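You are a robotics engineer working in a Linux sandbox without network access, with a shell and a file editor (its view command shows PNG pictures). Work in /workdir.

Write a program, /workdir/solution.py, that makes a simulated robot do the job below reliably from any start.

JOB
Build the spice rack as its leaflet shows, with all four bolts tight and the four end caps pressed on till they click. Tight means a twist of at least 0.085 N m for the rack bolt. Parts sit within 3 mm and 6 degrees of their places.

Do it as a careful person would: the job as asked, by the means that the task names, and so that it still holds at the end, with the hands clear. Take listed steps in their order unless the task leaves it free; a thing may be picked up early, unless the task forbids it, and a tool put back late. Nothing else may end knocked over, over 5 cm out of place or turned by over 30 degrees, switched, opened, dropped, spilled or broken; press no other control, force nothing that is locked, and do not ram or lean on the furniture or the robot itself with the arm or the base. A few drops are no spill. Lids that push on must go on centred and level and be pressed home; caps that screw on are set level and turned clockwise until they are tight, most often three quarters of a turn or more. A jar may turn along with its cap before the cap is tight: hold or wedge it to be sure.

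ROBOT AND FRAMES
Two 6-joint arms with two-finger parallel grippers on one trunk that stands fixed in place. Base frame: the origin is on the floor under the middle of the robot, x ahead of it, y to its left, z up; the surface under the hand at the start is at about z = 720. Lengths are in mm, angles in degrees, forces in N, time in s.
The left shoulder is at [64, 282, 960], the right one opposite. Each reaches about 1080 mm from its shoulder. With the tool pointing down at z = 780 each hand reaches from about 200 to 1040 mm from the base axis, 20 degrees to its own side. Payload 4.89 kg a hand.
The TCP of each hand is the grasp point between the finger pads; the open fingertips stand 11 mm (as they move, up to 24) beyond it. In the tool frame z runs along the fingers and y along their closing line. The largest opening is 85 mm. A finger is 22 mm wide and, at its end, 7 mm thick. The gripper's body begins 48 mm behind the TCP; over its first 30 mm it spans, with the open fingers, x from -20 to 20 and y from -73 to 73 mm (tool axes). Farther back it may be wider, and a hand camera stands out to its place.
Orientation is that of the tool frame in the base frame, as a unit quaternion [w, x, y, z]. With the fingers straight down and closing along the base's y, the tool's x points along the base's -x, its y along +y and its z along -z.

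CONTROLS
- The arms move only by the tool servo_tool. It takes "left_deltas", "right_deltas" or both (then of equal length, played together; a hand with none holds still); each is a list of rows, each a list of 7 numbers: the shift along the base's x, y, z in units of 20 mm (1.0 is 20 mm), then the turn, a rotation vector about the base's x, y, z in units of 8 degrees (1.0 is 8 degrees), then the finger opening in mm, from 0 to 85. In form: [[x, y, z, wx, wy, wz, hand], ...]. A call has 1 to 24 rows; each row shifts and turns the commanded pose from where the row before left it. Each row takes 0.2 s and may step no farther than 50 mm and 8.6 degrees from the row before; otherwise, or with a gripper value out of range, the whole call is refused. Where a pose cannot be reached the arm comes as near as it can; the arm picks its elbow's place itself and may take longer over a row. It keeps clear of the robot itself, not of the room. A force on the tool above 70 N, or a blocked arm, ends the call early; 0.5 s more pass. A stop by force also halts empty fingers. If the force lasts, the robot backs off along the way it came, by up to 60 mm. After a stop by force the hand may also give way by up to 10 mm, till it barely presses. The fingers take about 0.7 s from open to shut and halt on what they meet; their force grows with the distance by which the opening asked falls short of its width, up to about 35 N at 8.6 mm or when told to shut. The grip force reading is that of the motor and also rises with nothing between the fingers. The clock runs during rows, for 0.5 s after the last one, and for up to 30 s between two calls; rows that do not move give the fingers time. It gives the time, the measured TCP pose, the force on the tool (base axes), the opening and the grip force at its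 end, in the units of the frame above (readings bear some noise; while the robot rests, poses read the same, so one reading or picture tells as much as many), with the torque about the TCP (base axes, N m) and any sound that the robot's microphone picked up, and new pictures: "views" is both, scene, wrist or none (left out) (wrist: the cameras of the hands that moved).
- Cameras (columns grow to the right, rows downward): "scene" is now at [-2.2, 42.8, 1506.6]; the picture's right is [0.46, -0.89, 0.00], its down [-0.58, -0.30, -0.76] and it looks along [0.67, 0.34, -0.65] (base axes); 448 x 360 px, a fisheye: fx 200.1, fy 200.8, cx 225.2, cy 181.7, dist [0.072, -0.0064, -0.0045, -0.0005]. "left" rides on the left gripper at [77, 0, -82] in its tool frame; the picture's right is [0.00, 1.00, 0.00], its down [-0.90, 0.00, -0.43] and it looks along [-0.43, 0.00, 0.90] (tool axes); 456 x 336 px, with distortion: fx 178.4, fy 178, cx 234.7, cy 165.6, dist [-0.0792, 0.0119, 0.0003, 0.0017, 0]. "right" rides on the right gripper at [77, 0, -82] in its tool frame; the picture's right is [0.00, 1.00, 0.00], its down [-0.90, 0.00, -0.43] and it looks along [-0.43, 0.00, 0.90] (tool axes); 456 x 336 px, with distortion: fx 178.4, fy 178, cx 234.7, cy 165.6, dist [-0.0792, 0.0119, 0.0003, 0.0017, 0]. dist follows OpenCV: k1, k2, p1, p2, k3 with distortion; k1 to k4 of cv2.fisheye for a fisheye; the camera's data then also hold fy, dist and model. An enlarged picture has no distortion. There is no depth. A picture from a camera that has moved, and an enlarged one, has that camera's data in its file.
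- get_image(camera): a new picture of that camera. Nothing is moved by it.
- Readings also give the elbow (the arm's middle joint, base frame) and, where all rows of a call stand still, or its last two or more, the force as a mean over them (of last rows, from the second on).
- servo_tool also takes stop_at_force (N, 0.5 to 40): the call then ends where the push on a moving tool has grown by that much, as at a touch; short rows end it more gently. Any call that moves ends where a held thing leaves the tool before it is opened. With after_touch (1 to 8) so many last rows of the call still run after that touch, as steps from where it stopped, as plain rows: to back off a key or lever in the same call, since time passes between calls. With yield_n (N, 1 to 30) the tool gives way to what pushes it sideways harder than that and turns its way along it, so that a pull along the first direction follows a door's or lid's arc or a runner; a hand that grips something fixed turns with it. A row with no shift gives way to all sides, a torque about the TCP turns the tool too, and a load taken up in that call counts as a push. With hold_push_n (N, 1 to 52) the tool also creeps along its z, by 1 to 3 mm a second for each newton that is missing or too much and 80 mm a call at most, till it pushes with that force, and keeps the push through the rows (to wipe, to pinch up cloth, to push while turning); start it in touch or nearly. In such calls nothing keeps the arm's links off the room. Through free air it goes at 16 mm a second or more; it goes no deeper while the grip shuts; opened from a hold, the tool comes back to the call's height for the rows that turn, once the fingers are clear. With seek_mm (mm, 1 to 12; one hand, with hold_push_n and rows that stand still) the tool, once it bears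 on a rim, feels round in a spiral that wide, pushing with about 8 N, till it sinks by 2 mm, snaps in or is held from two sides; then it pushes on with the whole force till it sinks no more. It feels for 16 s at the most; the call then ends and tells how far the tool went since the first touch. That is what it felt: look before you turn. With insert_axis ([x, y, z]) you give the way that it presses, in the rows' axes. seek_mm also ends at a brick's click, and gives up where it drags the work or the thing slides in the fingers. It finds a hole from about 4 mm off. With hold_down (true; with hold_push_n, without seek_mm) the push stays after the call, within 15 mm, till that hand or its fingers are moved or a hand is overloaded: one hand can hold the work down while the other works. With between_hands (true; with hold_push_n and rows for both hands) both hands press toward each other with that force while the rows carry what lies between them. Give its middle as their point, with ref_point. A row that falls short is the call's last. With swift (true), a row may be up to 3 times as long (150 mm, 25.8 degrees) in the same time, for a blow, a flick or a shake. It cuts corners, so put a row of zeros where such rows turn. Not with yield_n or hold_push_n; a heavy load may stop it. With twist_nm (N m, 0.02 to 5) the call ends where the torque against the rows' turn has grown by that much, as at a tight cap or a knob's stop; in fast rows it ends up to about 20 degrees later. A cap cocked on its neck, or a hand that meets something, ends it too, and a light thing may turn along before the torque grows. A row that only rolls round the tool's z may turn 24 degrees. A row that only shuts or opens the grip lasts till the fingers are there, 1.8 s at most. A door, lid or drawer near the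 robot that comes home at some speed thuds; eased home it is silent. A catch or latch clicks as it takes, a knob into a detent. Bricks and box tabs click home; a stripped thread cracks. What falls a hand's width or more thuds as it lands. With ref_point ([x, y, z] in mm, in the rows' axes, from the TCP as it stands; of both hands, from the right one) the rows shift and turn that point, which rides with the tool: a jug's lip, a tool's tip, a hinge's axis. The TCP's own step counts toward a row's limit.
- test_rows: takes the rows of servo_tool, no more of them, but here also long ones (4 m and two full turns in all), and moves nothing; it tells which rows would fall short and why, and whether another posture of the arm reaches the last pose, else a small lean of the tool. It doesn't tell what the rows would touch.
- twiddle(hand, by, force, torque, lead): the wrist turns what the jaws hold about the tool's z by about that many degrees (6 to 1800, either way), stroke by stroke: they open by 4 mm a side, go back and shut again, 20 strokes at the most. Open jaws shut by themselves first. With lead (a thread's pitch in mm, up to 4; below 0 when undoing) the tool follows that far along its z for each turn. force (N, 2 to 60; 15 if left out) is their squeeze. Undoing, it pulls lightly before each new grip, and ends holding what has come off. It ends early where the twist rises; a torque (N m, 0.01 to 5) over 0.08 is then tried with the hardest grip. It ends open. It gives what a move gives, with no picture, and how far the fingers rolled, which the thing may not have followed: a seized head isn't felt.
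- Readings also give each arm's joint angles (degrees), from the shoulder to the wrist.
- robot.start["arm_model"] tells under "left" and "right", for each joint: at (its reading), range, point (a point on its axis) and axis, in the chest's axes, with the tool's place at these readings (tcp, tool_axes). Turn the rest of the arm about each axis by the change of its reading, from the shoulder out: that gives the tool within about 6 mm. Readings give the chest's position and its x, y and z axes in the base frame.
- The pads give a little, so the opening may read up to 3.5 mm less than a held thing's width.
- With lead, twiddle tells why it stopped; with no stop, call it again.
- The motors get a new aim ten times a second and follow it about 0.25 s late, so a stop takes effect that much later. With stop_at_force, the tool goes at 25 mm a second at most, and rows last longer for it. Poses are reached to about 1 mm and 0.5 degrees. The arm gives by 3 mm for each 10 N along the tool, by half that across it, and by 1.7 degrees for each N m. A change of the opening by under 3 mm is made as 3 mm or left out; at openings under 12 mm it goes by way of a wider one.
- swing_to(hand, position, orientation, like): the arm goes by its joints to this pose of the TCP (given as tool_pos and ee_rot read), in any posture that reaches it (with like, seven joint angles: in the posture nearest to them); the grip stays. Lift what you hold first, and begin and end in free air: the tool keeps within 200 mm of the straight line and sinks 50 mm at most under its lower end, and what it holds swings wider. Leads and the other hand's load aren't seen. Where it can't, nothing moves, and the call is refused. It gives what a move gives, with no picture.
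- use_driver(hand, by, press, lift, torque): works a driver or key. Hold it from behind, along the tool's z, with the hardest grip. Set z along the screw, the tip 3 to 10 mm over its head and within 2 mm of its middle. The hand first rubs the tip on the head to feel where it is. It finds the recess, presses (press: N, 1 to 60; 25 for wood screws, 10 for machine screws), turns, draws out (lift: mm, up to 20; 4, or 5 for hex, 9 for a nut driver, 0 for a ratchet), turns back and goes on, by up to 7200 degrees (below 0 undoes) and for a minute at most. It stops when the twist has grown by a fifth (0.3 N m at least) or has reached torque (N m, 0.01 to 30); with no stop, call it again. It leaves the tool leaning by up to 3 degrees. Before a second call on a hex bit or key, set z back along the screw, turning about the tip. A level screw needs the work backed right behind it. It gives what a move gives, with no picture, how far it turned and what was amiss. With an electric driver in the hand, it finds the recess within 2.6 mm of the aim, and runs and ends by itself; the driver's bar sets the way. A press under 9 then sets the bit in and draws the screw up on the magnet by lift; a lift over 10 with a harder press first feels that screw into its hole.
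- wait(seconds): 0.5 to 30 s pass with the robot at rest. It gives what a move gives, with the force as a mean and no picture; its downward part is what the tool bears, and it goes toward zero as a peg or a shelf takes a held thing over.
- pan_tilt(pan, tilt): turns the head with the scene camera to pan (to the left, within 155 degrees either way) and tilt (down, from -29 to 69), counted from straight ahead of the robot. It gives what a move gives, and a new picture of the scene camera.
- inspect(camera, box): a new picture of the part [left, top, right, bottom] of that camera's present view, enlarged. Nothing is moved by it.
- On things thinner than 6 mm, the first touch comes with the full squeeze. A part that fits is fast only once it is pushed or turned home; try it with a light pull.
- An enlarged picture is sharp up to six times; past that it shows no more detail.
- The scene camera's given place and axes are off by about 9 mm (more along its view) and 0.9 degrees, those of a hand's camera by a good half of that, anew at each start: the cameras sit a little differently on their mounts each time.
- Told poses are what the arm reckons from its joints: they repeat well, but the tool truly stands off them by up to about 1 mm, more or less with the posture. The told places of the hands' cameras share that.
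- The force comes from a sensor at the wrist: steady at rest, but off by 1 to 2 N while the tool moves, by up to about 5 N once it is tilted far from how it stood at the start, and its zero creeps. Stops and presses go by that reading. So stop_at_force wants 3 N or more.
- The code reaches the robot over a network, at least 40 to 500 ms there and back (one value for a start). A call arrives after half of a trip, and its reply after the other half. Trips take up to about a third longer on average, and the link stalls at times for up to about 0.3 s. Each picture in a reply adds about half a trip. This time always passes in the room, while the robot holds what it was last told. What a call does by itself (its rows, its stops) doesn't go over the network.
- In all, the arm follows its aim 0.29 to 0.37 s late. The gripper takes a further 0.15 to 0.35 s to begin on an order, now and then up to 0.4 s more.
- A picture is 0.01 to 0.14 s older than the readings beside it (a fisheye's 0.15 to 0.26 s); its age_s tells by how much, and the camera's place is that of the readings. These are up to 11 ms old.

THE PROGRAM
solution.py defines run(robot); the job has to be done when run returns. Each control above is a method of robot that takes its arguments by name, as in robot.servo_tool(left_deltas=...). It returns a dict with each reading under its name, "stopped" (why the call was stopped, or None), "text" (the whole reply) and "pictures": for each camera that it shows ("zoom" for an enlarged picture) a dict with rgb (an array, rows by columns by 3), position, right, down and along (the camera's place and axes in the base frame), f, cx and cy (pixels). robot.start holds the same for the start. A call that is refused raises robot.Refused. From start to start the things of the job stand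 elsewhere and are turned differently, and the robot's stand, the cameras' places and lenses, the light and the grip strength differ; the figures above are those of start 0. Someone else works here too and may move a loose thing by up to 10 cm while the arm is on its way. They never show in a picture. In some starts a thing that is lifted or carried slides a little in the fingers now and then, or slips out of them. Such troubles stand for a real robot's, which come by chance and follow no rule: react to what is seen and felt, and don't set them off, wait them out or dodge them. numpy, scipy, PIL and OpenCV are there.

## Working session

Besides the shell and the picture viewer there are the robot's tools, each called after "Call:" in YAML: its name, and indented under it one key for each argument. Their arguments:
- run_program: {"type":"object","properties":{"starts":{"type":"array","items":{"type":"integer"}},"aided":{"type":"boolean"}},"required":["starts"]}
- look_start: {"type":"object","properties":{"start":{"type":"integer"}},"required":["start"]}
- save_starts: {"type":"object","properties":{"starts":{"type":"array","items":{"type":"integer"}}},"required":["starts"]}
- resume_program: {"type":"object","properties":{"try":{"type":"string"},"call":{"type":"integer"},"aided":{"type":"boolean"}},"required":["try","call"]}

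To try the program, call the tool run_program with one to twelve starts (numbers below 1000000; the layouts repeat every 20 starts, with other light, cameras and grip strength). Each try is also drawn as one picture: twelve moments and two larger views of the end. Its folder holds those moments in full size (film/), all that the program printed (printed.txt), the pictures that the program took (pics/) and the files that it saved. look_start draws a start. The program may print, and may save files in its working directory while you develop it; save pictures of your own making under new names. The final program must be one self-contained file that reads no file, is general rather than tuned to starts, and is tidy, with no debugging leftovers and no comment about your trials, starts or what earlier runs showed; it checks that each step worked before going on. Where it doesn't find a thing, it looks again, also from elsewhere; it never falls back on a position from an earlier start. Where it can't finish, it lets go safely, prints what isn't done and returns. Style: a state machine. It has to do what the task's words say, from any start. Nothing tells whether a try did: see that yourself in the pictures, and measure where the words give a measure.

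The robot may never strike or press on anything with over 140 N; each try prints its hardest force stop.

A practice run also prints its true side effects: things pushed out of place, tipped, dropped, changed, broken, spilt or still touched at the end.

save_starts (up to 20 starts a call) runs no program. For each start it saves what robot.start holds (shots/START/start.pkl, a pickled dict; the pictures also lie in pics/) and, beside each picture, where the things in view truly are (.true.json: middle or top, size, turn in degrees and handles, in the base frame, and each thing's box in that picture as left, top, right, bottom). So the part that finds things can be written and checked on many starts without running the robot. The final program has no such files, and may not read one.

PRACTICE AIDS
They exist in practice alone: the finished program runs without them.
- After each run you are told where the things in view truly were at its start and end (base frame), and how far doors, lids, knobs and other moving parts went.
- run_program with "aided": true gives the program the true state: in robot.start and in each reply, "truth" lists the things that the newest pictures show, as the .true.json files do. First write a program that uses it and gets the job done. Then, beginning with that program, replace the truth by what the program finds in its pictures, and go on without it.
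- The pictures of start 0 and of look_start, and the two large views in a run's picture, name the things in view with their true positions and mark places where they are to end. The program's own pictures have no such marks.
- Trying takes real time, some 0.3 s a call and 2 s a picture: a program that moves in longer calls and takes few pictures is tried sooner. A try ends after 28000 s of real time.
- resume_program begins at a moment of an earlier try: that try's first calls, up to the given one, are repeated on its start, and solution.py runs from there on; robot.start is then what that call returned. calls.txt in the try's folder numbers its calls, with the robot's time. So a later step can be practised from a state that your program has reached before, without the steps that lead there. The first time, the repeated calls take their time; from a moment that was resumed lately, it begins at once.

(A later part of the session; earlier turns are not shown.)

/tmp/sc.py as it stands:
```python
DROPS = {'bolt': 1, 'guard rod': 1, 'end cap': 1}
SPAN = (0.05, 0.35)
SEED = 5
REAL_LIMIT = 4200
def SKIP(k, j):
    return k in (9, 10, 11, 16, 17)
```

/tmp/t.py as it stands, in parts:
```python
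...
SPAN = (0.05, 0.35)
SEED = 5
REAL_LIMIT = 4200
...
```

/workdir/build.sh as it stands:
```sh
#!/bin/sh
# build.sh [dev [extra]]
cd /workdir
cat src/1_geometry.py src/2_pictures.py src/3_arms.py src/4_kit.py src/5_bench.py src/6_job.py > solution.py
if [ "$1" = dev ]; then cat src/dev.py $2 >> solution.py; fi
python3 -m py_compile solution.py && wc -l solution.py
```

```bash
cd /workdir && sed -n 1,300p src/6_job.py
```

```text
# ---------------------------------------------------------------- the work

CLEAR_HEIGHT = 228.0
APPROACH = 24.0
MOST_ATTEMPTS = 40
TORQUES = (0.14, 0.12, 0.105)
TRIES = [(0, 0, 0), (1, 0, 0), (-1, 0, 0), (0, 1, 0), (0, -1, 0), (0, 0, 1), (0, 0, -1), (2, 0, 0), (-2, 0, 0)]
CALIBRATION_VIEWS = [(40, 0, 170, 0), (0, 30, 170, 90), (0, 0, 75, 90), (20, 80, 75, 0), (77, 0, 75, 0),
                     (20, -80, 75, 0), (0, 0, 75, -90), (0, -30, 170, -90)]


class Builder:
    """The state machine. Each state is a method that returns the next state."""

    def __init__(self, robot):
        self.robot = robot
        self.arms = [Arm(robot, "left"), Arm(robot, "right")]
        self.arm = None      # the one at work
        self.bench = None
        self.jobs = leaflet()
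        self.attempts = 0    # at the present job
        self.plan = None
        self.held = None     # the part's pose in the tool's frame
        self.gap = 0.0       # by which the last part was felt to stand over its goal
        self.trail = []      # where a part was last known to be

    def run(self):
        state = self.find_kit
        while state:
            try:
                state = state()
            except (Trouble, self.robot.Refused) as trouble:
                state = self.after_trouble(trouble)

    @property
    def job(self):
        return self.jobs[0]

    @property
    def seat(self):
        return self.bench.rack @ self.job.seat

    # ------------------------------------------------------------ the arms

    def use(self, arm):
        """Let this arm work, with the other one out of its way."""
        if self.arm not in (None, arm):
            self.park(self.arm)
        self.arm = arm

    def park(self, arm):
        arm.travel(hand_at(380, math.copysign(640, arm.links.shoulder[1]), 315), 315)

    def ready_arms(self):
        """The calibrated arms, the one at work first."""
        return sorted((arm for arm in self.arms if arm.calibrated), key=lambda arm: arm is not self.arm)

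    def use_arm_for(self, point):
        self.use(max(self.ready_arms() or [self.arm], key=lambda arm: min(arm.slack(hand_at(*point)), 120)))

    def touch(self, place):
        """Feel for a top with the shut fingertips; gives its height over the place."""
        arm = self.arm
        tool = arm.leaning(place @ tips_at(0, 0, 0), place.pos, 15)
        arm.grip = 0.0
        arm.travel(tool.shifted(z=40), CLEAR_HEIGHT if apart(arm.aim.pos, tool.pos) > 10 else 0)
        arm.move(tool.shifted(z=14))
        arm.feel_down(tool.pos[2] - 12)
        return arm.pose.pos[2] - tool.pos[2] - 7 * math.sin(math.radians(tool.tilt))

    def gauge(self, place):
        """Touch a top and lift the fingers off it again."""
        gap = self.touch(place)
        self.arm.move(self.arm.aim.shifted(z=40), step=15)
        return gap

    # ------------------------------------------------------------ seeing

    def overlook(self, centre, heading, height):
        """Bring the camera over a point, with the picture's columns along the heading or against it."""
        headings = sorted({wrap(heading), wrap(heading + 180)}, key=abs)
        for rise in range(0, 200, 25):
            for yaw in (yaw for yaw in headings if abs(yaw) < 110):
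                tool = self.arm.leaning(Pose(centre, yaw=yaw) @ hand_at(60, 0, height + rise - 82), centre)
                if self.bench.has_room(self.arm, tool, self.arm.grip, 12):
                    return self.arm.travel(tool, CLEAR_HEIGHT)
        raise OutOfReach("there is no room to look")

    def measure(self, kind, outline, guess, reach, heading=0):
        """Look down on a part that is expected within reach of the guess, a long one's length across the picture."""
        corners, middle = guess(corners_of(outline)), guess(middle_of(outline))
        radius = np.linalg.norm(corners - middle, axis=1).max()
        self.overlook(middle, heading + (guess.heading + 90) * (radius > 60), 135 + 0.45 * radius)
        turns = min(10.0, math.degrees(reach / kind.lever)) if kind.lever else 0
        return fit_outline([self.arm.look(corners, 14)], outline, guess, (reach, reach, 0, 0, 0, turns))

    def survey_rack(self):
        """Measure where the rack stands, by the marks of the present job; true if they were seen."""
        bench, spot, marks = self.bench, self.job.spot, np.array(self.job.marks, float)
        ends = [end for end in (marks[marks[:, 1] < 0], marks[marks[:, 1] > 0]) if len(end)]
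        for reach in (0, 25, 110) if bench.aligned else (25, 110):
            rack = bench.rack
            if reach:
                self.overlook(rack(marks.mean(0)), rack.yaw, 200 + reach)
                view = self.arm.look(rack(marks), reach + 10)
                rack, score = search_pattern(view, spot.solids(marks), rack, reach, reach / 4)[0]
                if score < 0.35:
                    continue
            seen = []
            for end in sorted(ends, key=lambda end: apart(rack(end[0]), self.arm.pose.pos)):
                self.overlook(rack(end.mean(0)), rack.yaw, 140)
                seen.append(spot.sightings(self.arm.look(rack(end), 16), end, rack, 6))
            if all(seen) and sum(map(len, seen)) >= max(2, 0.7 * len(marks)):
                rack, miss = fit_marks(sum(seen, []), rack)
                if miss < 0.8:
                    if not bench.aligned:
                        bench.move_board(rack)
                    bench.rack, bench.aligned = rack, True
                    return True
        return False

    def look_again(self, part):
        """Measure a part of the stock in its holder; one that is not there is missing."""
        fit = self.measure(part.kind, part.kind.rests[0].outline, part.pose, 7)
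        if fit.share > 0.6 and not self.bench.taken(part, fit.pose):
            part.pose = part.home = fit.pose
        else:
            part.state, self.trail = "missing", [part.pose.pos]

    def views_round(self, part, points, heading, height, near):
        """Pictures of these points from above and from three sides; from near, only sides with a clear sight."""
        middle = points.mean(0)
        self.use_arm_for(middle)
        arm, arm.grip = self.arm, 85.0
        self.overlook(middle, heading, height)
        top, views = arm.aim, [arm.look(points, 25)]
        eye, sides = (top @ arm.camera).pos, np.array((60, 100) if part.kind.long and near else (100, 70))
        for angles in (sides, -sides, (0, 30, -30, 180)):
            for angle in angles:
                tool = top.turned(eye, (0, 0, 180 * (angle == 180)))
                tool = arm.leaning(tool.shifted(*Pose(yaw=top.yaw + angle)((0.6 * (middle[2] - eye[2]), 0, 0))), middle)
                clear = not near or self.bench.distance(np.linspace(middle, (tool @ arm.camera).pos, 30)[2:], part) > 3
                if clear and abs(tool.yaw) < 115 and self.bench.has_room(arm, tool, arm.grip, 12):
                    arm.travel(tool, CLEAR_HEIGHT)
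                    views.append(arm.look(points, 25))
                    break
        return views

    def scan(self, part, place):
        """Look from afar for what may be the part round this place; gives poses of its centre."""
        reach, half, height = (85, 85, 220) if part.kind.small else (120, 220, 340)
        middle = place + (0, 0, 15 if part.kind.small else 30)
        views = self.views_round(part, middle + block(half, half, 0), 0, height, False)
        return self.bench.locate(part, views, self.arm.tones, middle, reach)

    def examine(self, part, centre):
        """Find out from near by whether the part lies there, and how. True if it does."""
        kind, bench = part.kind, self.bench
        heading, height, reach = (0, 150, 14) if kind.small else (centre.heading + 90, 240, 25)
        views = self.views_round(part, centre(kind.points - kind.centre), heading, height, True)
        for centre in bench.locate(part, views, self.arm.tones, centre.pos, reach)[:1]:
            fit, rest = bench.identify(part, views, centre)
            if fit.share > (0.55 if kind.look in ("wood", "dark") else 0.74) and not bench.taken(part, fit.pose):
                bench.lay_on_ground(part, fit.pose, rest)
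                return True
        return False

    def search(self, part, count):
        """Look for a part, a small one first where it was, then at so many places round its trail. True if it is found."""
        with contextlib.suppress(OutOfReach):
            if part.kind.small and len(self.trail) == 1 and self.examine(part, Pose(part.pose(part.kind.centre))):
                return True
        tried = []
        for place in self.bench.places_round(self.trail)[:count]:
            with contextlib.suppress(OutOfReach):
                for centre in self.scan(part, place):
                    if all(apart(centre.pos, other) > 6 for other in tried):
                        tried += [centre.pos] * part.kind.small
                        if self.examine(part, centre):
                            return True
        return False

    # ------------------------------------------------------------ states: getting ready

    def find_kit(self):
        for arm in self.arms:
            self.park(arm)
        for pan, tilt in ((0, 48), (15, 42), (-15, 42), (0, 58)):
            height, width = self.robot.pan_tilt(pan=pan, tilt=tilt)["pictures"]["scene"]["rgb"].shape[:2]
            box = [round(v) for v in (0.12 * width, 0.22 * height, 0.88 * width, 0.78 * height)]
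            view = View(self.robot.inspect(camera="scene", box=box)["pictures"]["zoom"], BOARD_HEIGHT)
            pose, score = find_board(view)
            if score > 0.5:
                self.bench = Bench(pose)
                return self.next_job
        raise Trouble("the kit is not seen")

    def calibrate(self):
        """Measure how the camera sits on the hand and how high the board is, at the rings of a side frame."""
        arm, bench, rings = self.arm, self.bench, np.array(FRAME_RINGS, float)
        frames = sorted((bench.place_of(part) for part in bench.parts if part.kind is FRAME),
                        key=lambda pose: -arm.slack(hand_at(*pose.pos)))
        guess, seen, values = frames[self.attempts // 4 % 2], [], np.zeros(10)

        def placed(v):
            return guess @ Pose(v[6:9], yaw=v[9])

        def misses(v):
            points = placed(v)(rings)
            return np.concatenate([(View(picture, arm.level, v[:6]).on_level(pixels, points[0, 2]) - points)[:, :2]
                                   for picture, pixels in seen]).ravel()

        def solve(height_weight):
            weights = np.array([0.02, 0.02, 0.02, 0.2, 0.2, 0.2, 0.003, 0.003, height_weight, 0.01])
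            v = least_squares(lambda v: np.r_[misses(v), weights * v], values, loss="soft_l1", f_scale=0.3).x
            arm.mount = v[:6]
            return v

        arm.grip, arm.mount = 85.0, np.zeros(6)
        for x, y, z, yaw in CALIBRATION_VIEWS:
            pose = placed(values)
            arm.travel(arm.leaning(pose @ hand_at(x, y, z, yaw), pose.pos), 0 if seen else CLEAR_HEIGHT)
            reach = (44 if self.attempts < 7 else 90, 25, 12)[min(len(seen), 2)]
            view = arm.look(pose(rings), reach + 8)
            found, _ = max((search_pattern(view, FRAME.on_rack, pose.shifted(z=dz), reach, 6)[0]
                            for dz in range(-12, 13, 4)), key=lambda result: result[1])
            pairs = RING.sightings(view, rings, found)
            if len(pairs) == 2:
                seen.append((view.picture, view.project([point for _, point in pairs])))
                values = solve(0.02)
            elif not seen:
                raise Trouble("the side frame is not seen")
        if len(seen) < len(CALIBRATION_VIEWS) - 1 or np.abs(misses(values)).max() > 1.5:
            raise Trouble("the pictures of the side frame do not agree")
        arm.grip = 10.0
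        top = placed(values) @ tips_at(0, 0, 0)
        arm.move(top.shifted(z=70), top.shifted(z=14))
        if not arm.feel_down(top.pos[2] - 20):
            raise Trouble("the side frame is not felt")
        felt = arm.pose.pos[2] - tip_reach(0) - guess.pos[2]
        arm.move(top.shifted(z=70), step=20)
        arm.level += felt
        arm.aim = arm.aim.shifted(z=-felt)
        values[8] = 0
        shift = placed(solve(100.0)).pos - guess.pos
        if not bench.aligned:
            bench.move_board(bench.board.shifted(*shift[:2]))
        arm.calibrated, self.attempts = True, 0
        return self.next_job

    def next_job(self):
        self.attempts += 1
        if not self.jobs or self.attempts > MOST_ATTEMPTS:
            return self.finish
        for arm in self.arms if self.job.kind is SHELF else self.arms[:1]:
            if not arm.calibrated:
                self.use(arm)
                return self.calibrate
        if self.job.action == "fit":
            if any(part.seat is self.job.seat for part in self.bench.parts):
                return self.check_seat
            return self.find_missing if self.bench.loose(self.job.kind, "missing") else self.choose_way
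        self.use(max(self.arms, key=lambda arm: arm.slack(hand_at(*self.seat.pos))))
        self.arm.grip = self.job.kind.grasps[0].opening
        if not self.survey_rack():
            raise Trouble("the rack is not seen")
        return self.tighten if self.job.action == "tighten" else self.press

    def job_done(self):
        self.jobs.pop(0)
        self.attempts = 0
        return self.next_job

    # ------------------------------------------------------------ states: fitting a part

    def choose_way(self):
        """Parts that have gone astray are used first, since they may be in the way."""
        bench, kind, arms = self.bench, self.job.kind, self.ready_arms()
        astray, stock = bench.loose(kind, "astray"), bench.loose(kind, "stock")
        if not astray and not stock:
            return self.find_lost

        def plans():
            for part in astray:
                if (part.rest.use != "tip" or part.shifts % 2) and len(part.failed) < 3 * (part.shifts + 1):
                    yield bench.choose_plan({part: part.pose}, self.seat, arms, kind.grasps)
                    yield bench.rescue_plan(part, self.seat, arms)
            if stock and not any(bench.in_rack(part) and part.shifts < 3 for part in astray):
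                yield bench.choose_plan({part: part.pose for part in stock}, self.seat, arms, kind.grasps)

        self.plan = next(filter(None, plans()), None)
        if not self.plan:
            return self.drag
        self.use(self.plan.arm)
        self.arm.grip = self.plan.grasp.opening
        if self.plan.rest:
            self.plan.part.shifts += self.plan.grasp.rough
            return self.pick
        if not self.survey_rack() and not astray:
            raise Trouble("the rack is not seen")
```

```bash
cd /workdir && sed -n 300,570p src/6_job.py; cat src/dev.py src/drops2.py
```

```text
            raise Trouble("the rack is not seen")
        return self.find_part

    def find_part(self):
        part = self.plan.part
        if part.state == "stock":
            self.look_again(part)
        if part.state == "missing":
            raise Trouble(f"the {part.kind.name} is not where it was")
        self.plan = self.bench.choose_plan({part: part.pose}, self.seat, [self.arm], part.kind.grasps)
        return self.pick if self.plan else self.next_job

    def pick(self):
        arm, plan, kind = self.arm, self.plan, self.job.kind
        tool = plan.start @ plan.grasp.tool
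        arm.grip = plan.grasp.opening
        above = tool.shifted(*APPROACH * way_out(tool))
        arm.travel(above, CLEAR_HEIGHT)
        arm.settle(above, 0.5, kind.lever)
        blocked = arm.feel_down(tool.pos[2], 5, 3, way_out(tool)) and arm.pose.pos[2] > tool.pos[2] + 3
        if blocked or not plan.grasp.least < arm.set_grip(0) < plan.grasp.width + 2:
            plan.part.failed.append(tool)
            plan.part.state, self.trail = "missing", [plan.start.pos]
            raise Trouble(f"the fingers did not get hold of the {kind.name}")
        error = arm.pose.inverse() @ tool
        self.held = nudge(np.r_[error.pos, turn_vector(error.rot)] * (1, 0, 1, 0, 1, 0)) @ plan.grasp.tool.inverse()
        arm.move(arm.aim.shifted(z=25), step=8)
        return self.carry

    def carry(self):
        arm, plan, kind = self.arm, self.plan, self.job.kind
        tool = plan.goal @ self.held.inverse()
        hang = max(hand.pos[2] - (hand @ self.held)(kind.points)[:, 2].min() for hand in (arm.aim, tool))
        arm.travel(tool.shifted(z=kind.entry + 25), CLEAR_HEIGHT + max(0.0, hang - tip_reach(0)))
        return self.insert

    def check_hold(self):
        """Measure how the part sits along the fingers. A short one that seems nearer the camera has slid down."""
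        kind, tool = self.job.kind, self.arm.pose
        guess = tool @ self.held
        views = [self.arm.look(guess(kind.shown), 14)]
        fit = fit_outline(views, kind.in_hand, guess, (5, 0, 0, 0, 0, 0))
        shift = guess.inverse()(fit.pose.pos)[0]
        if not kind.long and shift < -0.8:
            fit = fit_outline(views, kind.in_hand, guess, (0, 0, 6, 0, 0, 0))
        if fit.share > 0.4 and (not kind.long or abs(shift) > 2 or kind is ROD):
            self.held = tool.inverse() @ fit.pose

    def insert(self):
        """Lower the part by feel; where it stands on something, lift it and try a little aside."""
        arm, plan, kind = self.arm, self.plan, self.job.kind
        for number, (along, across, twist) in enumerate(TRIES):
            if twist and kind.small:
                continue
            if arm.read("opening") < plan.grasp.least:
                raise Slipped("the fingers are empty")
            if not plan.rest and not (number and kind.long):
                self.check_hold()
            shift = (across, along, 0) if kind is SHELF else (along, across, 0)
            offset = Pose(1.1 * np.array(shift), yaw=math.degrees(twist / max(kind.lever, 1)))
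            tool = plan.goal @ offset @ self.held.inverse()
            above = tool.shifted(z=kind.entry + (10 if number else 5))
            arm.move(above)
            arm.settle(above, 0.35, kind.lever)
            self.lower_to(tool.pos[2])
            if kind is SHELF and not plan.rest and self.gap < 12:
                self.ease_in(tool.pos[2])
            if self.gap < (15 if plan.rest and plan.rest.use == "bare" else max(kind.leeway, 3 * bool(plan.rest))):
                return self.release
            if kind is BOLT and not plan.rest and self.holds_fast():
                return self.release
            arm.move(above.shifted(z=10), step=10)
        raise Trouble(f"the {kind.name} does not go into its place")

    def lower_to(self, z):
        self.arm.feel_down(z - 10, 6)
        self.gap = self.arm.pose.pos[2] - z

    def holds_fast(self):
        """Try with a light pull whether the thread has taken the bolt."""
        arm = self.arm
        return arm.play(arm.line([arm.aim.shifted(z=9)], 1.5), stop_at_force=3) is not None

    def ease_in(self, z):
        """Between the posts, an end flange of the shelf may stand on a frame: lower it anew, shifted along its length."""
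        above = self.arm.aim.shifted(z=12)
        for along in (0, 1.2, -1.2, 2.4, -2.4, 0):
            if self.gap > 1.5:
                self.arm.move(self.arm.aim.shifted(z=8), above.shifted(*along * self.seat.rot[:, 0]), step=6)
                self.lower_to(z)

    def release(self):
        plan, part = self.plan, self.plan.part
        part.pose, part.rest = plan.goal, plan.rest or part.kind.rests[0]
        if not plan.rest:
            part.seat, part.state = self.job.seat, "stock"
        elif apart(plan.goal.pos, part.home.pos) < 3 and not plan.rest.roll:
            part.pose, part.state = part.home, "stock"
        else:
            part.state, self.trail = "missing", [plan.goal.pos]
        self.held = None
        self.arm.set_grip(min(85.0, plan.grasp.width + 5))
        self.arm.move(self.arm.aim.shifted(z=25), step=10)
        return self.next_job if plan.rest else self.check_seat

    def check_seat(self):
        """See that the part lies in its seat; if it was let go above it, feel that it has sunk in."""
        kind, seat = self.job.kind, self.seat
        part = next(part for part in self.bench.parts if part.seat is self.job.seat)
        fits = (self.measure(kind, kind.on_rack, seat, 5, heading) for heading in (0, 50))
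        fit = next((fit for fit in fits if fit.share > 0.5 and apart(fit.pose.pos, seat.pos) < 3), None)
        if not fit:
            part.seat, part.state, self.trail = None, "missing", [seat.pos]
            raise Trouble(f"the {kind.name} is not seen in its seat")
        if not -2 < self.gap < 1.5:
            gap = self.gauge(Pose(fit.pose((0, 0, kind.boxes[0][-1, 2])), yaw=wrap(seat.yaw, 180)))
            if gap > 2:
                part.seat, part.state, part.pose = None, "astray", fit.pose.shifted(z=gap)
                raise Trouble(f"the {kind.name} stands {gap:.0f} mm over its seat")
        return self.job_done

    # ------------------------------------------------------------ states: making fast

    def tighten(self):
        """Turn the bolt down with the fingers till the wrist feels the torque, and feel that its head is down."""
        arm, seat = self.arm, self.seat
        fit = self.measure(BOLT, BOLT.on_rack, seat, 3)
        head = Pose(fit.pose.pos if fit.share > 0.5 else seat.pos)
        lowest = head.pos[2] - BOLT_TRAVEL - 4.8
        if self.attempts > 1:
            head = head.shifted(z=self.gauge(head))
        tool = head @ tips_at(0, 0, -5.2)
        arm.grip = BOLT.grasps[0].opening
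        arm.travel(tool.shifted(z=12), CLEAR_HEIGHT)
        arm.settle(tool.shifted(z=12))
        if arm.feel_down(tool.pos[2], 4, 2) and arm.pose.pos[2] > tool.pos[2] + 1.5:
            raise Trouble("the fingers do not get down round the bolt")
        rolled, tight = 0.0, False
        while not tight and rolled < 3600:
            reply = arm.twiddle(by=1800, lead=1.0, torque=TORQUES[min(self.attempts // 2, len(TORQUES) - 1)])
            rolled += max(reply["fingers rolled"], 200)
            tight = "rose to the torque" in (reply["stopped"] or "")
            height = max(lowest + tip_reach(0), tool.pos[2] - rolled / 360)
            if not tight and arm.pose.pos[2] > height + 1:
                arm.feel_down(height)
        arm.move(arm.aim.shifted(z=55), step=15)
        gap = self.gauge(head.at_height(seat.pos[2])) + BOLT_TRAVEL
        if not tight or gap > 1.5:
            raise Trouble("the bolt is not tight")
        return self.job_done

    def press(self):
        """Push on the cap with the shut fingertips till it clicks, unless it is felt to be home already."""
        arm, clicks = self.arm, self.arm.clicks
        gap = self.touch(self.seat)
        if abs(gap) > 3:
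            raise Trouble("the cap is not felt in its post")
        zero = arm.read("ft_force")[2]
        while arm.clicks == clicks and arm.read("ft_force")[2] - zero < 48 and arm.aim.pos[2] > arm.pose.pos[2] - 50:
            if arm.play([arm.aim.shifted(z=-2), arm.aim.shifted(z=-4), arm.aim.shifted(z=-4)]):
                break
        arm.move(arm.pose.shifted(z=25), step=10)
        if arm.clicks == clicks and gap > -0.4 * CAP_TRAVEL:
            raise Trouble("the cap did not click")
        return self.job_done

    # ------------------------------------------------------------ states: when something went wrong

    def after_trouble(self, trouble):
        print(f"trouble: {trouble}")
        self.attempts += 1 if self.arm else 10
        if self.attempts > MOST_ATTEMPTS + 4:
            return self.finish
        if not self.arm:
            return self.find_kit
        self.arm.aim = self.arm.pose
        if self.held and isinstance(trouble, Slipped):
            self.lose_hold()
        if not self.held:
            return self.back_off
        if self.plan.goal is self.plan.start:
            return self.set_down
        self.plan = replace(self.plan, goal=self.plan.start, rest=self.plan.part.rest)
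        return self.carry

    def lose_hold(self):
        part, place = self.plan.part, self.arm.pose @ self.held
        self.trail = [self.plan.start.pos, place.pos * (1, 1, 0)]
        if apart(place.pos, self.plan.goal.pos) < 20:
            part.pose, part.rest = self.plan.goal, self.plan.rest or part.kind.rests[0]
            self.trail = [part.pose.pos]
        part.state, self.held = "missing", None

    def set_down(self):
        """Lower the part onto whatever is under it and let go."""
        try:
            self.arm.feel_down(self.arm.aim.pos[2] - (self.arm.aim @ self.held)(self.job.kind.points)[:, 2].min() - 15, 5, 4)
        finally:
            self.lose_hold()
        return self.back_off

    def back_off(self):
        arm = self.arm
        arm.set_grip(min(85.0, max(arm.read("opening") + 5, 12)))
        if arm.aim.pos[2] < CLEAR_HEIGHT:
            arm.move(arm.drawn_in(arm.aim.shifted(z=40)), step=10)
        return self.next_job

    def find_missing(self):
        """Measure the neighbours that a falling part may have shoved, then search for the part itself."""
        bench, kind, trail = self.bench, self.job.kind, self.trail
        part = bench.loose(kind, "missing")[0]
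        for other in bench.loose(kind, "stock"):
            if apart(other.pose.pos, part.pose.pos) < 100:
                self.use_arm_for(other.pose.pos)
                self.look_again(other)
        self.trail = trail
        if not self.search(part, 8):
            part.state = "lost"
            raise Trouble(f"the {kind.name} is not found")
        miss = part.pose(middle_of(kind.on_rack)) - self.seat(middle_of(kind.on_rack))
        if not part.rest.roll and np.linalg.norm(miss * (1, 1, 0.6)) < 2:
            part.seat, self.gap = self.job.seat, kind.leeway
        return self.next_job

    def find_lost(self):
        """Search the whole board for a part that was not found near its place."""
        part = self.bench.loose(self.job.kind, "lost")[0]
        self.trail = [part.pose.pos]
        return self.next_job if self.search(part, 30) else self.finish

    def drag(self):
        """Draw a part that the fingers cannot get round into the open, or tip it over."""
        for part in self.bench.loose(self.job.kind, "astray") or self.bench.loose(self.job.kind, "stock"):
            self.use_arm_for(part.pose.pos)
            arm, path = self.arm, self.bench.drag_path(part, self.arm)
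            part.shifts += 1
            if part.state == "astray" or path:
                part.state, self.trail = "missing", [part.pose.pos]
            if not path:
                continue
            arm.grip = 0.0
            arm.travel(path[0].shifted(z=14), CLEAR_HEIGHT)
            arm.settle(path[0].shifted(z=14))
            if not arm.feel_down(path[0].pos[2] - 8):
                raise Trouble(f"the {part.kind.name} is not felt")
            path = [tool.shifted(z=arm.aim.pos[2] - path[0].pos[2]) for tool in path[1:]]
            arm.play(path, hold_push_n=6)
            arm.aim = arm.pose
            arm.move(arm.aim.shifted(z=40), step=10)
            part.pose = part.pose.shifted(*(path[-1].pos - path[0].pos)[:2])
            return self.next_job
        self.attempts += 8
        raise Trouble(f"no {self.job.kind.name} can be taken")

    def finish(self):
        try:
            if self.arm:
                self.park(self.arm)
        except (Trouble, self.robot.Refused) as trouble:
            print(f"trouble: {trouble}")
        for job in self.jobs:
            print(f"not done: {job.action} the {job.kind.name} at {job.seat.pos[:2].round()} of the rack")
        if not self.jobs:
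            print("the spice rack is built")


def run(robot):
    Builder(robot).run()


# ================================================================ development wrapper (never in the final file)
import pickle, time as _time, os, traceback
np.set_printoptions(precision=2, suppress=True, linewidth=200)
_LOG = open('log.txt', 'w')
_S = {'time': 0, 'truth': [], 'n': 0, 'b': None, 'state': '', 'pic': 0, 'marks': ''}
_NAMES = {'slat': 'bamboo slat', 'side frame': 'side frame', 'upper shelf': 'upper shelf', 'bolt': 'rack bolt', 'guard rod': 'guard rod', 'end cap': 'end cap'}
_MID = {'slat': -7, 'side frame': -42, 'upper shelf': 3.3, 'bolt': -8.5, 'guard rod': 0, 'end cap': -9.3}
def log(*a): print('%4.0f #%d' % (_S['time'], _S['n']), *a, file=_LOG, flush=True)
def fmt(p): return '%s h%.2f' % (p.pos, p.heading) if p is not None else 'None'
def tru(kind, pose):
    c = pose((0, 0, _MID[kind.name])) + (0, 0, 735)
    ts = [t for t in _S['truth'] if t['name'] == _NAMES[kind.name]]
    if not ts: return ''
    t = min(ts, key=lambda t: np.linalg.norm(np.array(t['centre']) - c))
    return 'T-d %s yaw %s tilt %s' % (np.round(np.array(t['centre']) - c, 1), t['yaw'], t['tilt'])
class _Robot:
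    def __init__(s, r): s.r = r; s.start = r.start; s.Refused = r.Refused
    def __getattr__(s, name):
        f = getattr(s.r, name)
        def call(**k):
            _S['cpu'] = _time.process_time()
            rep = f(**k); _S['n'] += 1
            _S['time'] = rep.get('time', _S['time'])
            if rep.get('truth') and name == 'inspect': _S['truth'] = rep['truth']
            if 'heard' in rep.get('text', ''): log('   ', [l for l in rep['text'].split('\n') if 'heard' in l])
            if name == 'twiddle': log('    twiddle', rep['fingers rolled'], rep['strokes'], rep['stopped'], rep[k['hand'] + '_tool_pos'], rep[k['hand'] + '_ft_force'])
            elif rep.get('stopped') and 'as much as was asked' not in rep['stopped']: log('    STOP', rep['stopped'][:150])
            if name == 'inspect':
                _S['pic'] += 1; rep['pictures']['zoom']['n'] = _S['pic']
            return rep
        return call
def _wrap(cls, name, after):
    f = getattr(cls, name)
    def g(self, *a, **k):
        before = self.held if cls is Builder else None
        r = f(self, *a, **k); after(self, r, a, before); return r
    g.__name__ = name
    setattr(cls, name, g)
_fo = fit_outline
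_REC = []
def _pr(p): return (p.pos, p.rot)
def fit_outline(views, solids, guess, reach, finest=0.03):
    r = _fo(views, solids, guess, reach, finest); _S['fit'] = r
    if finest > 0.1: return r
    b = _S['b']; kind = b.job.kind
    rest = next((k for k, x in enumerate(kind.rests) if x.outline is solids), None)
    _REC.append(dict(pics=[v.picture['n'] for v in views], state=_S['state'], kind=kind.name, rest=rest, cams=[_pr(v.camera) for v in views], guess=_pr(guess), reach=reach, fit=_pr(r.pose), share=r.share, score=r.score, truth=tru(kind, r.pose)))
    return r
_fm = fit_marks
def fit_marks(pairs, pose):
    r = _fm(pairs, pose); _S['marks'] = 'n%d miss %.2f' % (len(pairs), r[1]); return r
_fb = find_board
def find_board(view):
    r = _fb(view); log('board', fmt(r[0]), '%.2f' % r[1]); return r
_sp = search_pattern
def search_pattern(view, solids, guess, reach, turns):
    r = _sp(view, solids, guess, reach, turns)
    if _S['state'] != 'calibrate': log('      pattern p%d r%d' % (view.picture['n'], reach), *('%.2f%s' % (s, p.pos[:2].round()) for p, s in r[:3 if reach > 30 else 1]))
    return r
_wrap(Builder, 'survey_rack', lambda s, r, a, b: log('  rack', r, fmt(s.bench.rack), _S['marks'], 'tilt %.0f' % s.arm.pose.tilt))
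_wrap(Builder, 'measure', lambda s, r, a, b: log('  measure', a[0].name, 'p%d' % _S['pic'], fmt(a[2].inverse() @ r.pose), 'share %.2f' % r.share, tru(a[0], r.pose)))
_wrap(Builder, 'check_hold', lambda s, r, a, b: log('  hold', 'p%d' % _S['pic'], (b.inverse() @ s.held).pos, 'share %.2f' % _S['fit'].share, 'raw', (b.inverse() @ s.arm.pose.inverse() @ _S['fit'].pose).pos, tru(s.job.kind, s.arm.pose @ s.held)))
def _examined(s, r, a, b):
    p = a[0]
    log('  examine p%d' % _S['pic'], r, *((p.pose.pos.round(1), p.pose.angles.round(), 'rest', p.kind.rests.index(p.rest), tru(p.kind, p.pose)) if r else (a[1].pos.round(),)), 'cpu %.0f' % _time.process_time())
_wrap(Builder, 'examine', _examined)
def _identified(s, r, a, b):
    fit, rest = r
    log('    identify', len(a[1]), 'views', fit.pose.pos.round(1), fit.pose.angles.round(), 'rest', rest and a[0].kind.rests.index(rest), '%.2f/%.2f' % (fit.score, fit.share), tru(a[0].kind, fit.pose))
_wrap(Bench, 'identify', _identified)
def _located(s, r, a, b):
    import copy
    _REC.append(dict(locate=True, pics=[v.picture['n'] for v in a[1]], cams=[_pr(v.camera) for v in a[1]], fingers=[v.fingers for v in a[1]], tones=dict(a[2]), middle=a[3], reach=a[4], part=s.parts.index(a[0]), board=_pr(s.board), rack=_pr(s.rack),
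        parts=[(_pr(p.pose), _pr(p.home), p.seat and _pr(p.seat), p.state) for p in s.parts], truths=[t for t in _S['truth'] if t['name'] == _NAMES[a[0].kind.name]], state=_S['state'], kind=a[0].kind.name))
    log('    locate p%d' % _S['pic'], len(a[1]), 'views at', a[3].round(), '->', *(p.pos.round() for p in r), 'cpu %.0f' % _time.process_time())
_wrap(Bench, 'locate', _located)
_wrap(Builder, 'touch', lambda s, r, a, b: log('  touch %.2f' % r))
_wrap(Builder, 'calibrate', lambda s, r, a, b: log('  mount', s.arm.side, s.arm.mount, 'level %.2f' % s.arm.level, fmt(s.bench.board)))
def _planned(s, r, a, b):
    p = s.plan
    if not p: return log('  no plan')
    log('  plan', p.arm.side, 'o%d c%d' % (p.grasp.opening, p.grasp.cost), *('y%.0f t%.0f s%.0f' % (t.yaw, t.tilt, p.arm.slack(t)) for t in (p.start @ p.grasp.tool, p.goal @ p.grasp.tool)), *(('rest', p.part.kind.rests.index(p.rest), fmt(p.goal)) if p.rest else ()), 'cpu %.0f' % _time.process_time())
_wrap(Builder, 'find_part', _planned)
_wrap(Builder, 'choose_way', lambda s, r, a, b: (not s.plan or s.plan.rest) and _planned(s, r, a, b))
def _feel(s, r, a, b):
    if _S['state'] in ('insert', 'set_down', 'drag'):
        log('    feel', r, 'gap %.1f' % (s.pose.pos[2] - a[0] - 10), 'o', s.read('opening'), 'F', s.read('ft_force'), 'T', s.read('torque'))
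_wrap(Arm, 'feel_down', _feel)
def _settled(s, r, a, b):
    if _S['state'] == 'insert': log('    settled', (s.pose.pos - a[0].pos)[:2], '%.2f' % wrap(s.pose.yaw - a[0].yaw))
_wrap(Arm, 'settle', _settled)
import threading, sys
def _watch(main):
    t0 = _time.time()
    while True:
        _time.sleep(5)
        if _time.process_time() - _S.get('cpu', 0) > 240 or _time.time() - t0 > globals().get('REAL_LIMIT', 6000):
            log('WATCHDOG', ''.join(traceback.format_stack(sys._current_frames()[main])[-6:]))
            pickle.dump(_REC, open('rec.pkl', 'wb')); os._exit(3)
def run(robot):
    threading.Thread(target=_watch, args=(threading.get_ident(),), daemon=True).start()
    r = _Robot(robot)
    b = _S['b'] = Builder(r)
    state = b.find_kit
    try:
        if 'SETUP' in globals(): state = SETUP(b) or state
        while state:
            _S['state'] = state.__name__
            if state.__name__ == 'next_job' and b.jobs:
                log('JOB', b.job.action, b.job.kind.name, b.job.seat.pos, 'attempt', b.attempts + 1)
                if 'STOP_AT' in globals() and STOP_AT(b): break
            if state.__name__ in ('drag', 'find_missing', 'find_lost', 'set_down', 'finish'): log(' ', state.__name__)
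            try:
                state = (HOOK(b, state) if 'HOOK' in globals() else None) or state
                _S['state'] = state.__name__
                state = state()
            except (Trouble, robot.Refused) as trouble:
                log('TROUBLE in', _S['state'], trouble)
                if isinstance(trouble, Slipped): log('    at', fmt(b.arm.pose), 'from', b.plan.start.pos, 'to', b.plan.goal.pos)
                state = b.after_trouble(trouble)
    except Exception:
        log(traceback.format_exc()); raise
    finally:
        pickle.dump(_REC, open('rec.pkl', 'wb'))
        log('END jobs left', len(b.jobs), 'cpu %.0f' % _time.process_time())

# random drops within the real job; tightening is skipped
_RNG = {}
def SETUP(b):
    b.jobs = [j for j in b.jobs if j.action == 'fit']
    for j in b.jobs:
        if j.spot is HEAD: j.spot, j.marks = PIN, [(x, s * 90, 148.3) for x in (17, -17) for s in (-1, 1)]
        j.drops = DROPS.get(j.kind.name, 0)
    if 'SKIP' in globals(): b.jobs = [j for k, j in enumerate(b.jobs) if not SKIP(k, j)]
def HOOK(b, state):
    if state.__name__ == 'finish' and len(b.jobs) > 1:
        log('GAVE UP', b.job.kind.name)
        if b.job.kind in (FRAME, SHELF): return None
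        for p in b.bench.loose(b.job.kind, 'astray', 'missing', 'lost'): p.state = 'gone'
        return b.job_done
    if state.__name__ == 'carry' and b.job.drops and not b.plan.rest and b.plan.part.state == 'stock':
        rng = _RNG.setdefault('r', np.random.default_rng(int(b.bench.board.pos[0] * 100) + SEED))
        b.job.drops -= 1; a = b.arm; kind = b.job.kind
        tool = b.plan.goal @ b.held.inverse()
        hang = max(hand.pos[2] - (hand @ b.held)(kind.points)[:, 2].min() for hand in (a.aim, tool))
        target, height = tool.shifted(z=kind.entry + 25), CLEAR_HEIGHT + max(0.0, hang - tip_reach(0))
        poses = a.line([a.drawn_in(p.at_height(height)) for p in (a.aim, target) if p.pos[2] < height - 1] + [target], 40)[:24]
        k = int(rng.uniform(*SPAN) * (len(poses) - 1)); rows = []
        for n, pose in enumerate(poses[:k + 4]):
            rows.append([*(pose.pos - a.aim.pos) / 20, *turn_vector(pose.rot @ a.aim.rot.T) / 8, 0. if n < k else min(85., b.plan.grasp.width + 8)])
            a.aim = pose
        a.grip = rows[-1][-1]
        a.reply = b.robot.servo_tool(**{a.side + '_deltas': np.array(rows).tolist()})
        log('DROP', kind.name, 'row %d of %d' % (k, len(poses)), poses[min(k + 1, len(poses) - 1)].pos)
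        b.robot.wait(seconds=1.5)
        raise Slipped('dropped on purpose')
```

```bash
cd /workdir && sed -i 's/SEED = 5/SEED = 6/' /tmp/sc.py && cat /tmp/sc.py src/drops2.py > /tmp/t.py && ./build.sh dev /tmp/t.py
```

```text
2054 solution.py
```

Call:
run_program:
  starts: [1,5,12,14]
  aided: true

```text
start 1: the program ran to its end; ended at 1633 s after 796 calls; force stops 0; side effects: none; picture: runs/037_start1/film.png
truly, at the start (base frame, mm): bamboo slat middle [495.0, 275.0, 748.0], turned -90.0 degrees; bamboo slat middle [531.0, 275.0, 748.0], turned -90.0 degrees; bamboo slat middle [567.0, 275.0, 748.0], turned -90.0 degrees; bamboo slat middle [603.0, 275.0, 748.0], turned -90.0 degrees; bamboo slat middle [639.0, 275.0, 748.0], turned -90.0 degrees; side frame middle [732.0, 330.0, 815.0], turned -90.0 degrees; guard rod middle [640.0, -220.0, 754.0], turned 0.0 degrees; side frame middle [732.0, 240.0, 815.0], turned -90.0 degrees; guard rod middle [640.0, -260.0, 754.0], turned 0.0 degrees; upper shelf middle [520.0, -20.0, 755.0], turned -90.0 degrees; rack bolt middle [500.0, -385.0, 749.0], turned -90.0 degrees; end cap middle [505.0, -322.0, 748.0], turned -90.0 degrees; rack bolt middle [535.0, -385.0, 749.0], turned -90.0 degrees; end cap middle [553.0, -322.0, 748.0], turned -90.0 degrees; rack bolt middle [570.0, -385.0, 749.0], turned -90.0 degrees; end cap middle [601.0, -322.0, 748.0], turned -90.0 degrees
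truly, at the end (base frame, mm): bamboo slat middle [694.0, -20.0, 755.0], turned -90.0 degrees; bamboo slat middle [660.0, -20.0, 755.0], turned -90.0 degrees; bamboo slat middle [626.0, -19.0, 755.0], turned -90.0 degrees; bamboo slat middle [603.0, 275.0, 748.0], turned -90.0 degrees; bamboo slat middle [639.0, 275.0, 748.0], turned -90.0 degrees; side frame middle [661.0, -155.0, 823.0], turned -90.0 degrees; guard rod middle [611.0, -20.0, 891.0], turned 90.0 degrees; side frame middle [661.0, 115.0, 823.0], turned -90.0 degrees; guard rod middle [711.0, -20.0, 891.0], turned 90.0 degrees; upper shelf middle [661.0, -21.0, 871.0], turned -90.0 degrees; rack bolt middle [643.0, 115.0, 871.0], turned -149.0 degrees; end cap middle [610.0, 114.0, 907.0], turned -180.0 degrees; rack bolt middle [679.0, -155.0, 871.0], turned 150.0 degrees; end cap middle [601.0, -322.0, 748.0], turned -90.0 degrees; end cap middle [649.0, -322.0, 748.0], turned -90.0 degrees
trouble: dropped on purpose
trouble: dropped on purpose
trouble: dropped on purpose
trouble: the part left the fingers
trouble: dropped on purpose
trouble: dropped on purpose
trouble: dropped on purpose
trouble: dropped on purpose
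the spice rack is built

start 5: the program ran to its end; ended at 1387 s after 686 calls; force stops 0; side effects: sr bolt0 on the floor; picture: runs/037_start5/film.png
truly, at the start (base frame, mm): bamboo slat middle [595.0, 325.0, 748.0], turned -90.0 degrees; bamboo slat middle [631.0, 325.0, 748.0], turned -90.0 degrees; bamboo slat middle [667.0, 325.0, 748.0], turned -90.0 degrees; bamboo slat middle [703.0, 325.0, 748.0], turned -90.0 degrees; bamboo slat middle [739.0, 325.0, 748.0], turned -90.0 degrees; side frame middle [832.0, 380.0, 815.0], turned -90.0 degrees; guard rod middle [740.0, -170.0, 754.0], turned 0.0 degrees; side frame middle [832.0, 290.0, 815.0], turned -90.0 degrees; guard rod middle [740.0, -210.0, 754.0], turned 0.0 degrees; upper shelf middle [620.0, 30.0, 755.0], turned -90.0 degrees; rack bolt middle [600.0, -335.0, 749.0], turned -90.0 degrees; end cap middle [605.0, -272.0, 748.0], turned -90.0 degrees; rack bolt middle [635.0, -335.0, 749.0], turned -90.0 degrees; end cap middle [653.0, -272.0, 748.0], turned -90.0 degrees; rack bolt middle [670.0, -335.0, 749.0], turned -90.0 degrees; end cap middle [701.0, -272.0, 748.0], turned -90.0 degrees
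truly, at the end (base frame, mm): 
trouble: dropped on purpose
trouble: the bolt is not found
trouble: dropped on purpose
trouble: dropped on purpose
trouble: dropped on purpose
trouble: dropped on purpose
trouble: dropped on purpose
trouble: dropped on purpose
the spice rack is built

start 12: the program ran to its end; ended at 2116 s after 1033 calls; force stops 0; side effects: sr cap0 on the floor; picture: runs/037_start12/film.png
truly, at the start (base frame, mm): bamboo slat middle [545.0, 325.0, 748.0], turned -90.0 degrees; bamboo slat middle [581.0, 325.0, 748.0], turned -90.0 degrees; bamboo slat middle [617.0, 325.0, 748.0], turned -90.0 degrees; bamboo slat middle [653.0, 325.0, 748.0], turned -90.0 degrees; bamboo slat middle [689.0, 325.0, 748.0], turned -90.0 degrees; side frame middle [782.0, 380.0, 815.0], turned -90.0 degrees; guard rod middle [690.0, -170.0, 754.0], turned 0.0 degrees; side frame middle [782.0, 290.0, 815.0], turned -90.0 degrees; guard rod middle [690.0, -210.0, 754.0], turned 0.0 degrees; upper shelf middle [570.0, 30.0, 755.0], turned -90.0 degrees; end cap middle [555.0, -272.0, 748.0], turned -90.0 degrees; end cap middle [603.0, -272.0, 748.0], turned -90.0 degrees; end cap middle [651.0, -272.0, 748.0], turned -90.0 degrees; end cap middle [699.0, -272.0, 748.0], turned -90.0 degrees; red hex key middle [780.0, -305.0, 787.0], turned 0.0 degrees; spice rack base middle [710.0, 30.0, 750.0], turned -90.0 degrees
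truly, at the end (base frame, mm): bamboo slat middle [744.0, 30.0, 755.0], turned -90.0 degrees; bamboo slat middle [710.0, 30.0, 755.0], turned -90.0 degrees; bamboo slat middle [675.0, 30.0, 755.0], turned -90.0 degrees; bamboo slat middle [653.0, 325.0, 748.0], turned -90.0 degrees; bamboo slat middle [689.0, 325.0, 748.0], turned -90.0 degrees; side frame middle [709.0, -105.0, 823.0], turned -90.0 degrees; guard rod middle [659.0, 30.0, 891.0], turned 90.0 degrees; side frame middle [709.0, 165.0, 823.0], turned -90.0 degrees; guard rod middle [760.0, 31.0, 891.0], turned 90.0 degrees; upper shelf middle [709.0, 31.0, 871.0], turned -90.0 degrees; rack bolt middle [691.0, 165.0, 871.0], turned -90.0 degrees; end cap middle [659.0, 165.0, 907.0], turned -90.0 degrees; rack bolt middle [727.0, -105.0, 871.0], turned 85.0 degrees; end cap middle [699.0, -272.0, 748.0], turned -90.0 degrees
truly, parts that move: light switch rocker turns from -7 (shut) to 7 (open) degrees: 7 at the start, 7 to 7 on the way, 7 at the end
trouble: dropped on purpose
trouble: dropped on purpose
trouble: the fingers did not get hold of the bolt
trouble: the part left the fingers
trouble: the fingers did not get hold of the bolt
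trouble: dropped on purpose
trouble: the part left the fingers
trouble: dropped on purpose
trouble: dropped on purpose
trouble: dropped on purpose
trouble: the part left the fingers
trouble: the end cap is not found
trouble: dropped on purpose
the spice rack is built

start 14: the program ran to its end; ended at 2896 s after 1414 calls; force stops 1, the hardest at 118 N; side effects: none; picture: runs/037_start14/film.png
truly, at the start (base frame, mm): bamboo slat middle [545.0, 425.0, 748.0], turned -90.0 degrees; bamboo slat middle [581.0, 425.0, 748.0], turned -90.0 degrees; bamboo slat middle [617.0, 425.0, 748.0], turned -90.0 degrees; bamboo slat middle [653.0, 425.0, 748.0], turned -90.0 degrees; bamboo slat middle [689.0, 425.0, 748.0], turned -90.0 degrees; side frame middle [782.0, 480.0, 815.0], turned -90.0 degrees; guard rod middle [690.0, -70.0, 754.0], turned 0.0 degrees; side frame middle [782.0, 390.0, 815.0], turned -90.0 degrees; guard rod middle [690.0, -110.0, 754.0], turned 0.0 degrees; upper shelf middle [570.0, 130.0, 755.0], turned -90.0 degrees; end cap middle [555.0, -172.0, 748.0], turned -90.0 degrees; end cap middle [603.0, -172.0, 748.0], turned -90.0 degrees; end cap middle [651.0, -172.0, 748.0], turned -90.0 degrees; end cap middle [699.0, -172.0, 748.0], turned -90.0 degrees; red hex key middle [780.0, -205.0, 787.0], turned 0.0 degrees; spice rack base middle [710.0, 130.0, 750.0], turned -90.0 degrees
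truly, at the end (base frame, mm): bamboo slat middle [744.0, 130.0, 755.0], turned -90.0 degrees; bamboo slat middle [710.0, 129.0, 755.0], turned -90.0 degrees; bamboo slat middle [676.0, 129.0, 755.0], turned -90.0 degrees; bamboo slat middle [653.0, 425.0, 748.0], turned -90.0 degrees; bamboo slat middle [689.0, 425.0, 748.0], turned -90.0 degrees; side frame middle [710.0, 264.0, 823.0], turned -90.0 degrees; guard rod middle [691.0, -70.0, 754.0], turned -1.0 degrees; side frame middle [711.0, -6.0, 823.0], turned -90.0 degrees; guard rod middle [659.0, 196.0, 901.0], turned -85.0 degrees; upper shelf middle [710.0, 129.0, 871.0], turned -90.0 degrees; end cap middle [570.0, -108.0, 744.0], turned -90.0 degrees; end cap middle [603.0, -172.0, 748.0], turned -91.0 degrees; end cap middle [651.0, -172.0, 748.0], turned -90.0 degrees; end cap middle [699.0, -172.0, 748.0], turned -90.0 degrees
truly, parts that move: light switch rocker turns from -7 (shut) to 7 (open) degrees: 7 at the start, 7 to 7 on the way, 7 at the end
old of the guard rod
trouble: the fingers did not get hold of the guard rod
trouble: the fingers did not get hold of the guard rod
trouble: no guard rod can be taken
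trouble: dropped on purpose
trouble: the fingers did not get hold of the end cap
trouble: the right arm did not get to [600. -23.  77.]
trouble: the right arm did not get to [600. -23.  77.]
trouble: the right arm did not get to [600. -23.  77.]
trouble: the right arm did not get to [600. -23.  77.]
trouble: the right arm did not get to [600. -23.  77.]
trouble: the right arm did not get to [600. -23.  77.]
trouble: the right arm did not get to [600. -23.  77.]
trouble: the right arm did not get to [600. -23.  77.]
trouble: the right arm did not get to [600. -23.  77.]
trouble: the right arm did not get to [600. -23.  77.]
trouble: the right arm did not get to [600. -23.  77.]
trouble: the right arm did not get to [600. -23.  77.]
trouble: the right arm did not get to [600. -23.  77.]
trouble: the right arm did not get to [600. -23.  77.]
trouble: the right arm did not get to [600. -23.  77.]
trouble: the right arm did not get to [600. -23.  77.]
trouble: the right arm did not get to [600. -23.  77.]
trouble: the right arm did not get to [600. -23.  77.]
trouble: dropped on purpose
trouble: the fingers did not get hold of the end cap
trouble: the right arm did not get to [600. -24.  77.]
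trouble: a move was cut short: stopped in row 14 (right hand): the force on the tool passed its limit at 118 N (the readings are from after the stop); the commanded pose is now the measured one
trouble: the right arm did not get to [600. -24.  77.]
trouble: the right arm did not get to [600. -24.  77.]
trouble: the right arm did not get to [600. -24.  77.]
trouble: the right arm did not get to [600. -24.  77.]
trouble: the right arm did not get to [600. -24.  77.]
trouble: the right arm did not get to [600. -24.  77.]
trouble: the right arm did not get to [600. -24.  77.]
trouble: the right arm did not get to [600. -24.  77.]
trouble: the right arm did not get to [600. -24.  77.]
trouble: the right arm did not get to [600. -24.  77.]
trouble: the right arm did not get to [600. -24.  77.]
trouble: the right arm did not get to [600. -24.  77.]
trouble: the right arm did not get to [600. -24.  77.]
trouble: the right arm did not get to [600. -24.  77.]
trouble: the right arm did not get to [600. -24.  77.]
trouble: the right arm did not get to [600. -24.  77.]
not done: fit the end cap at [-50. 135.] of the rack
```

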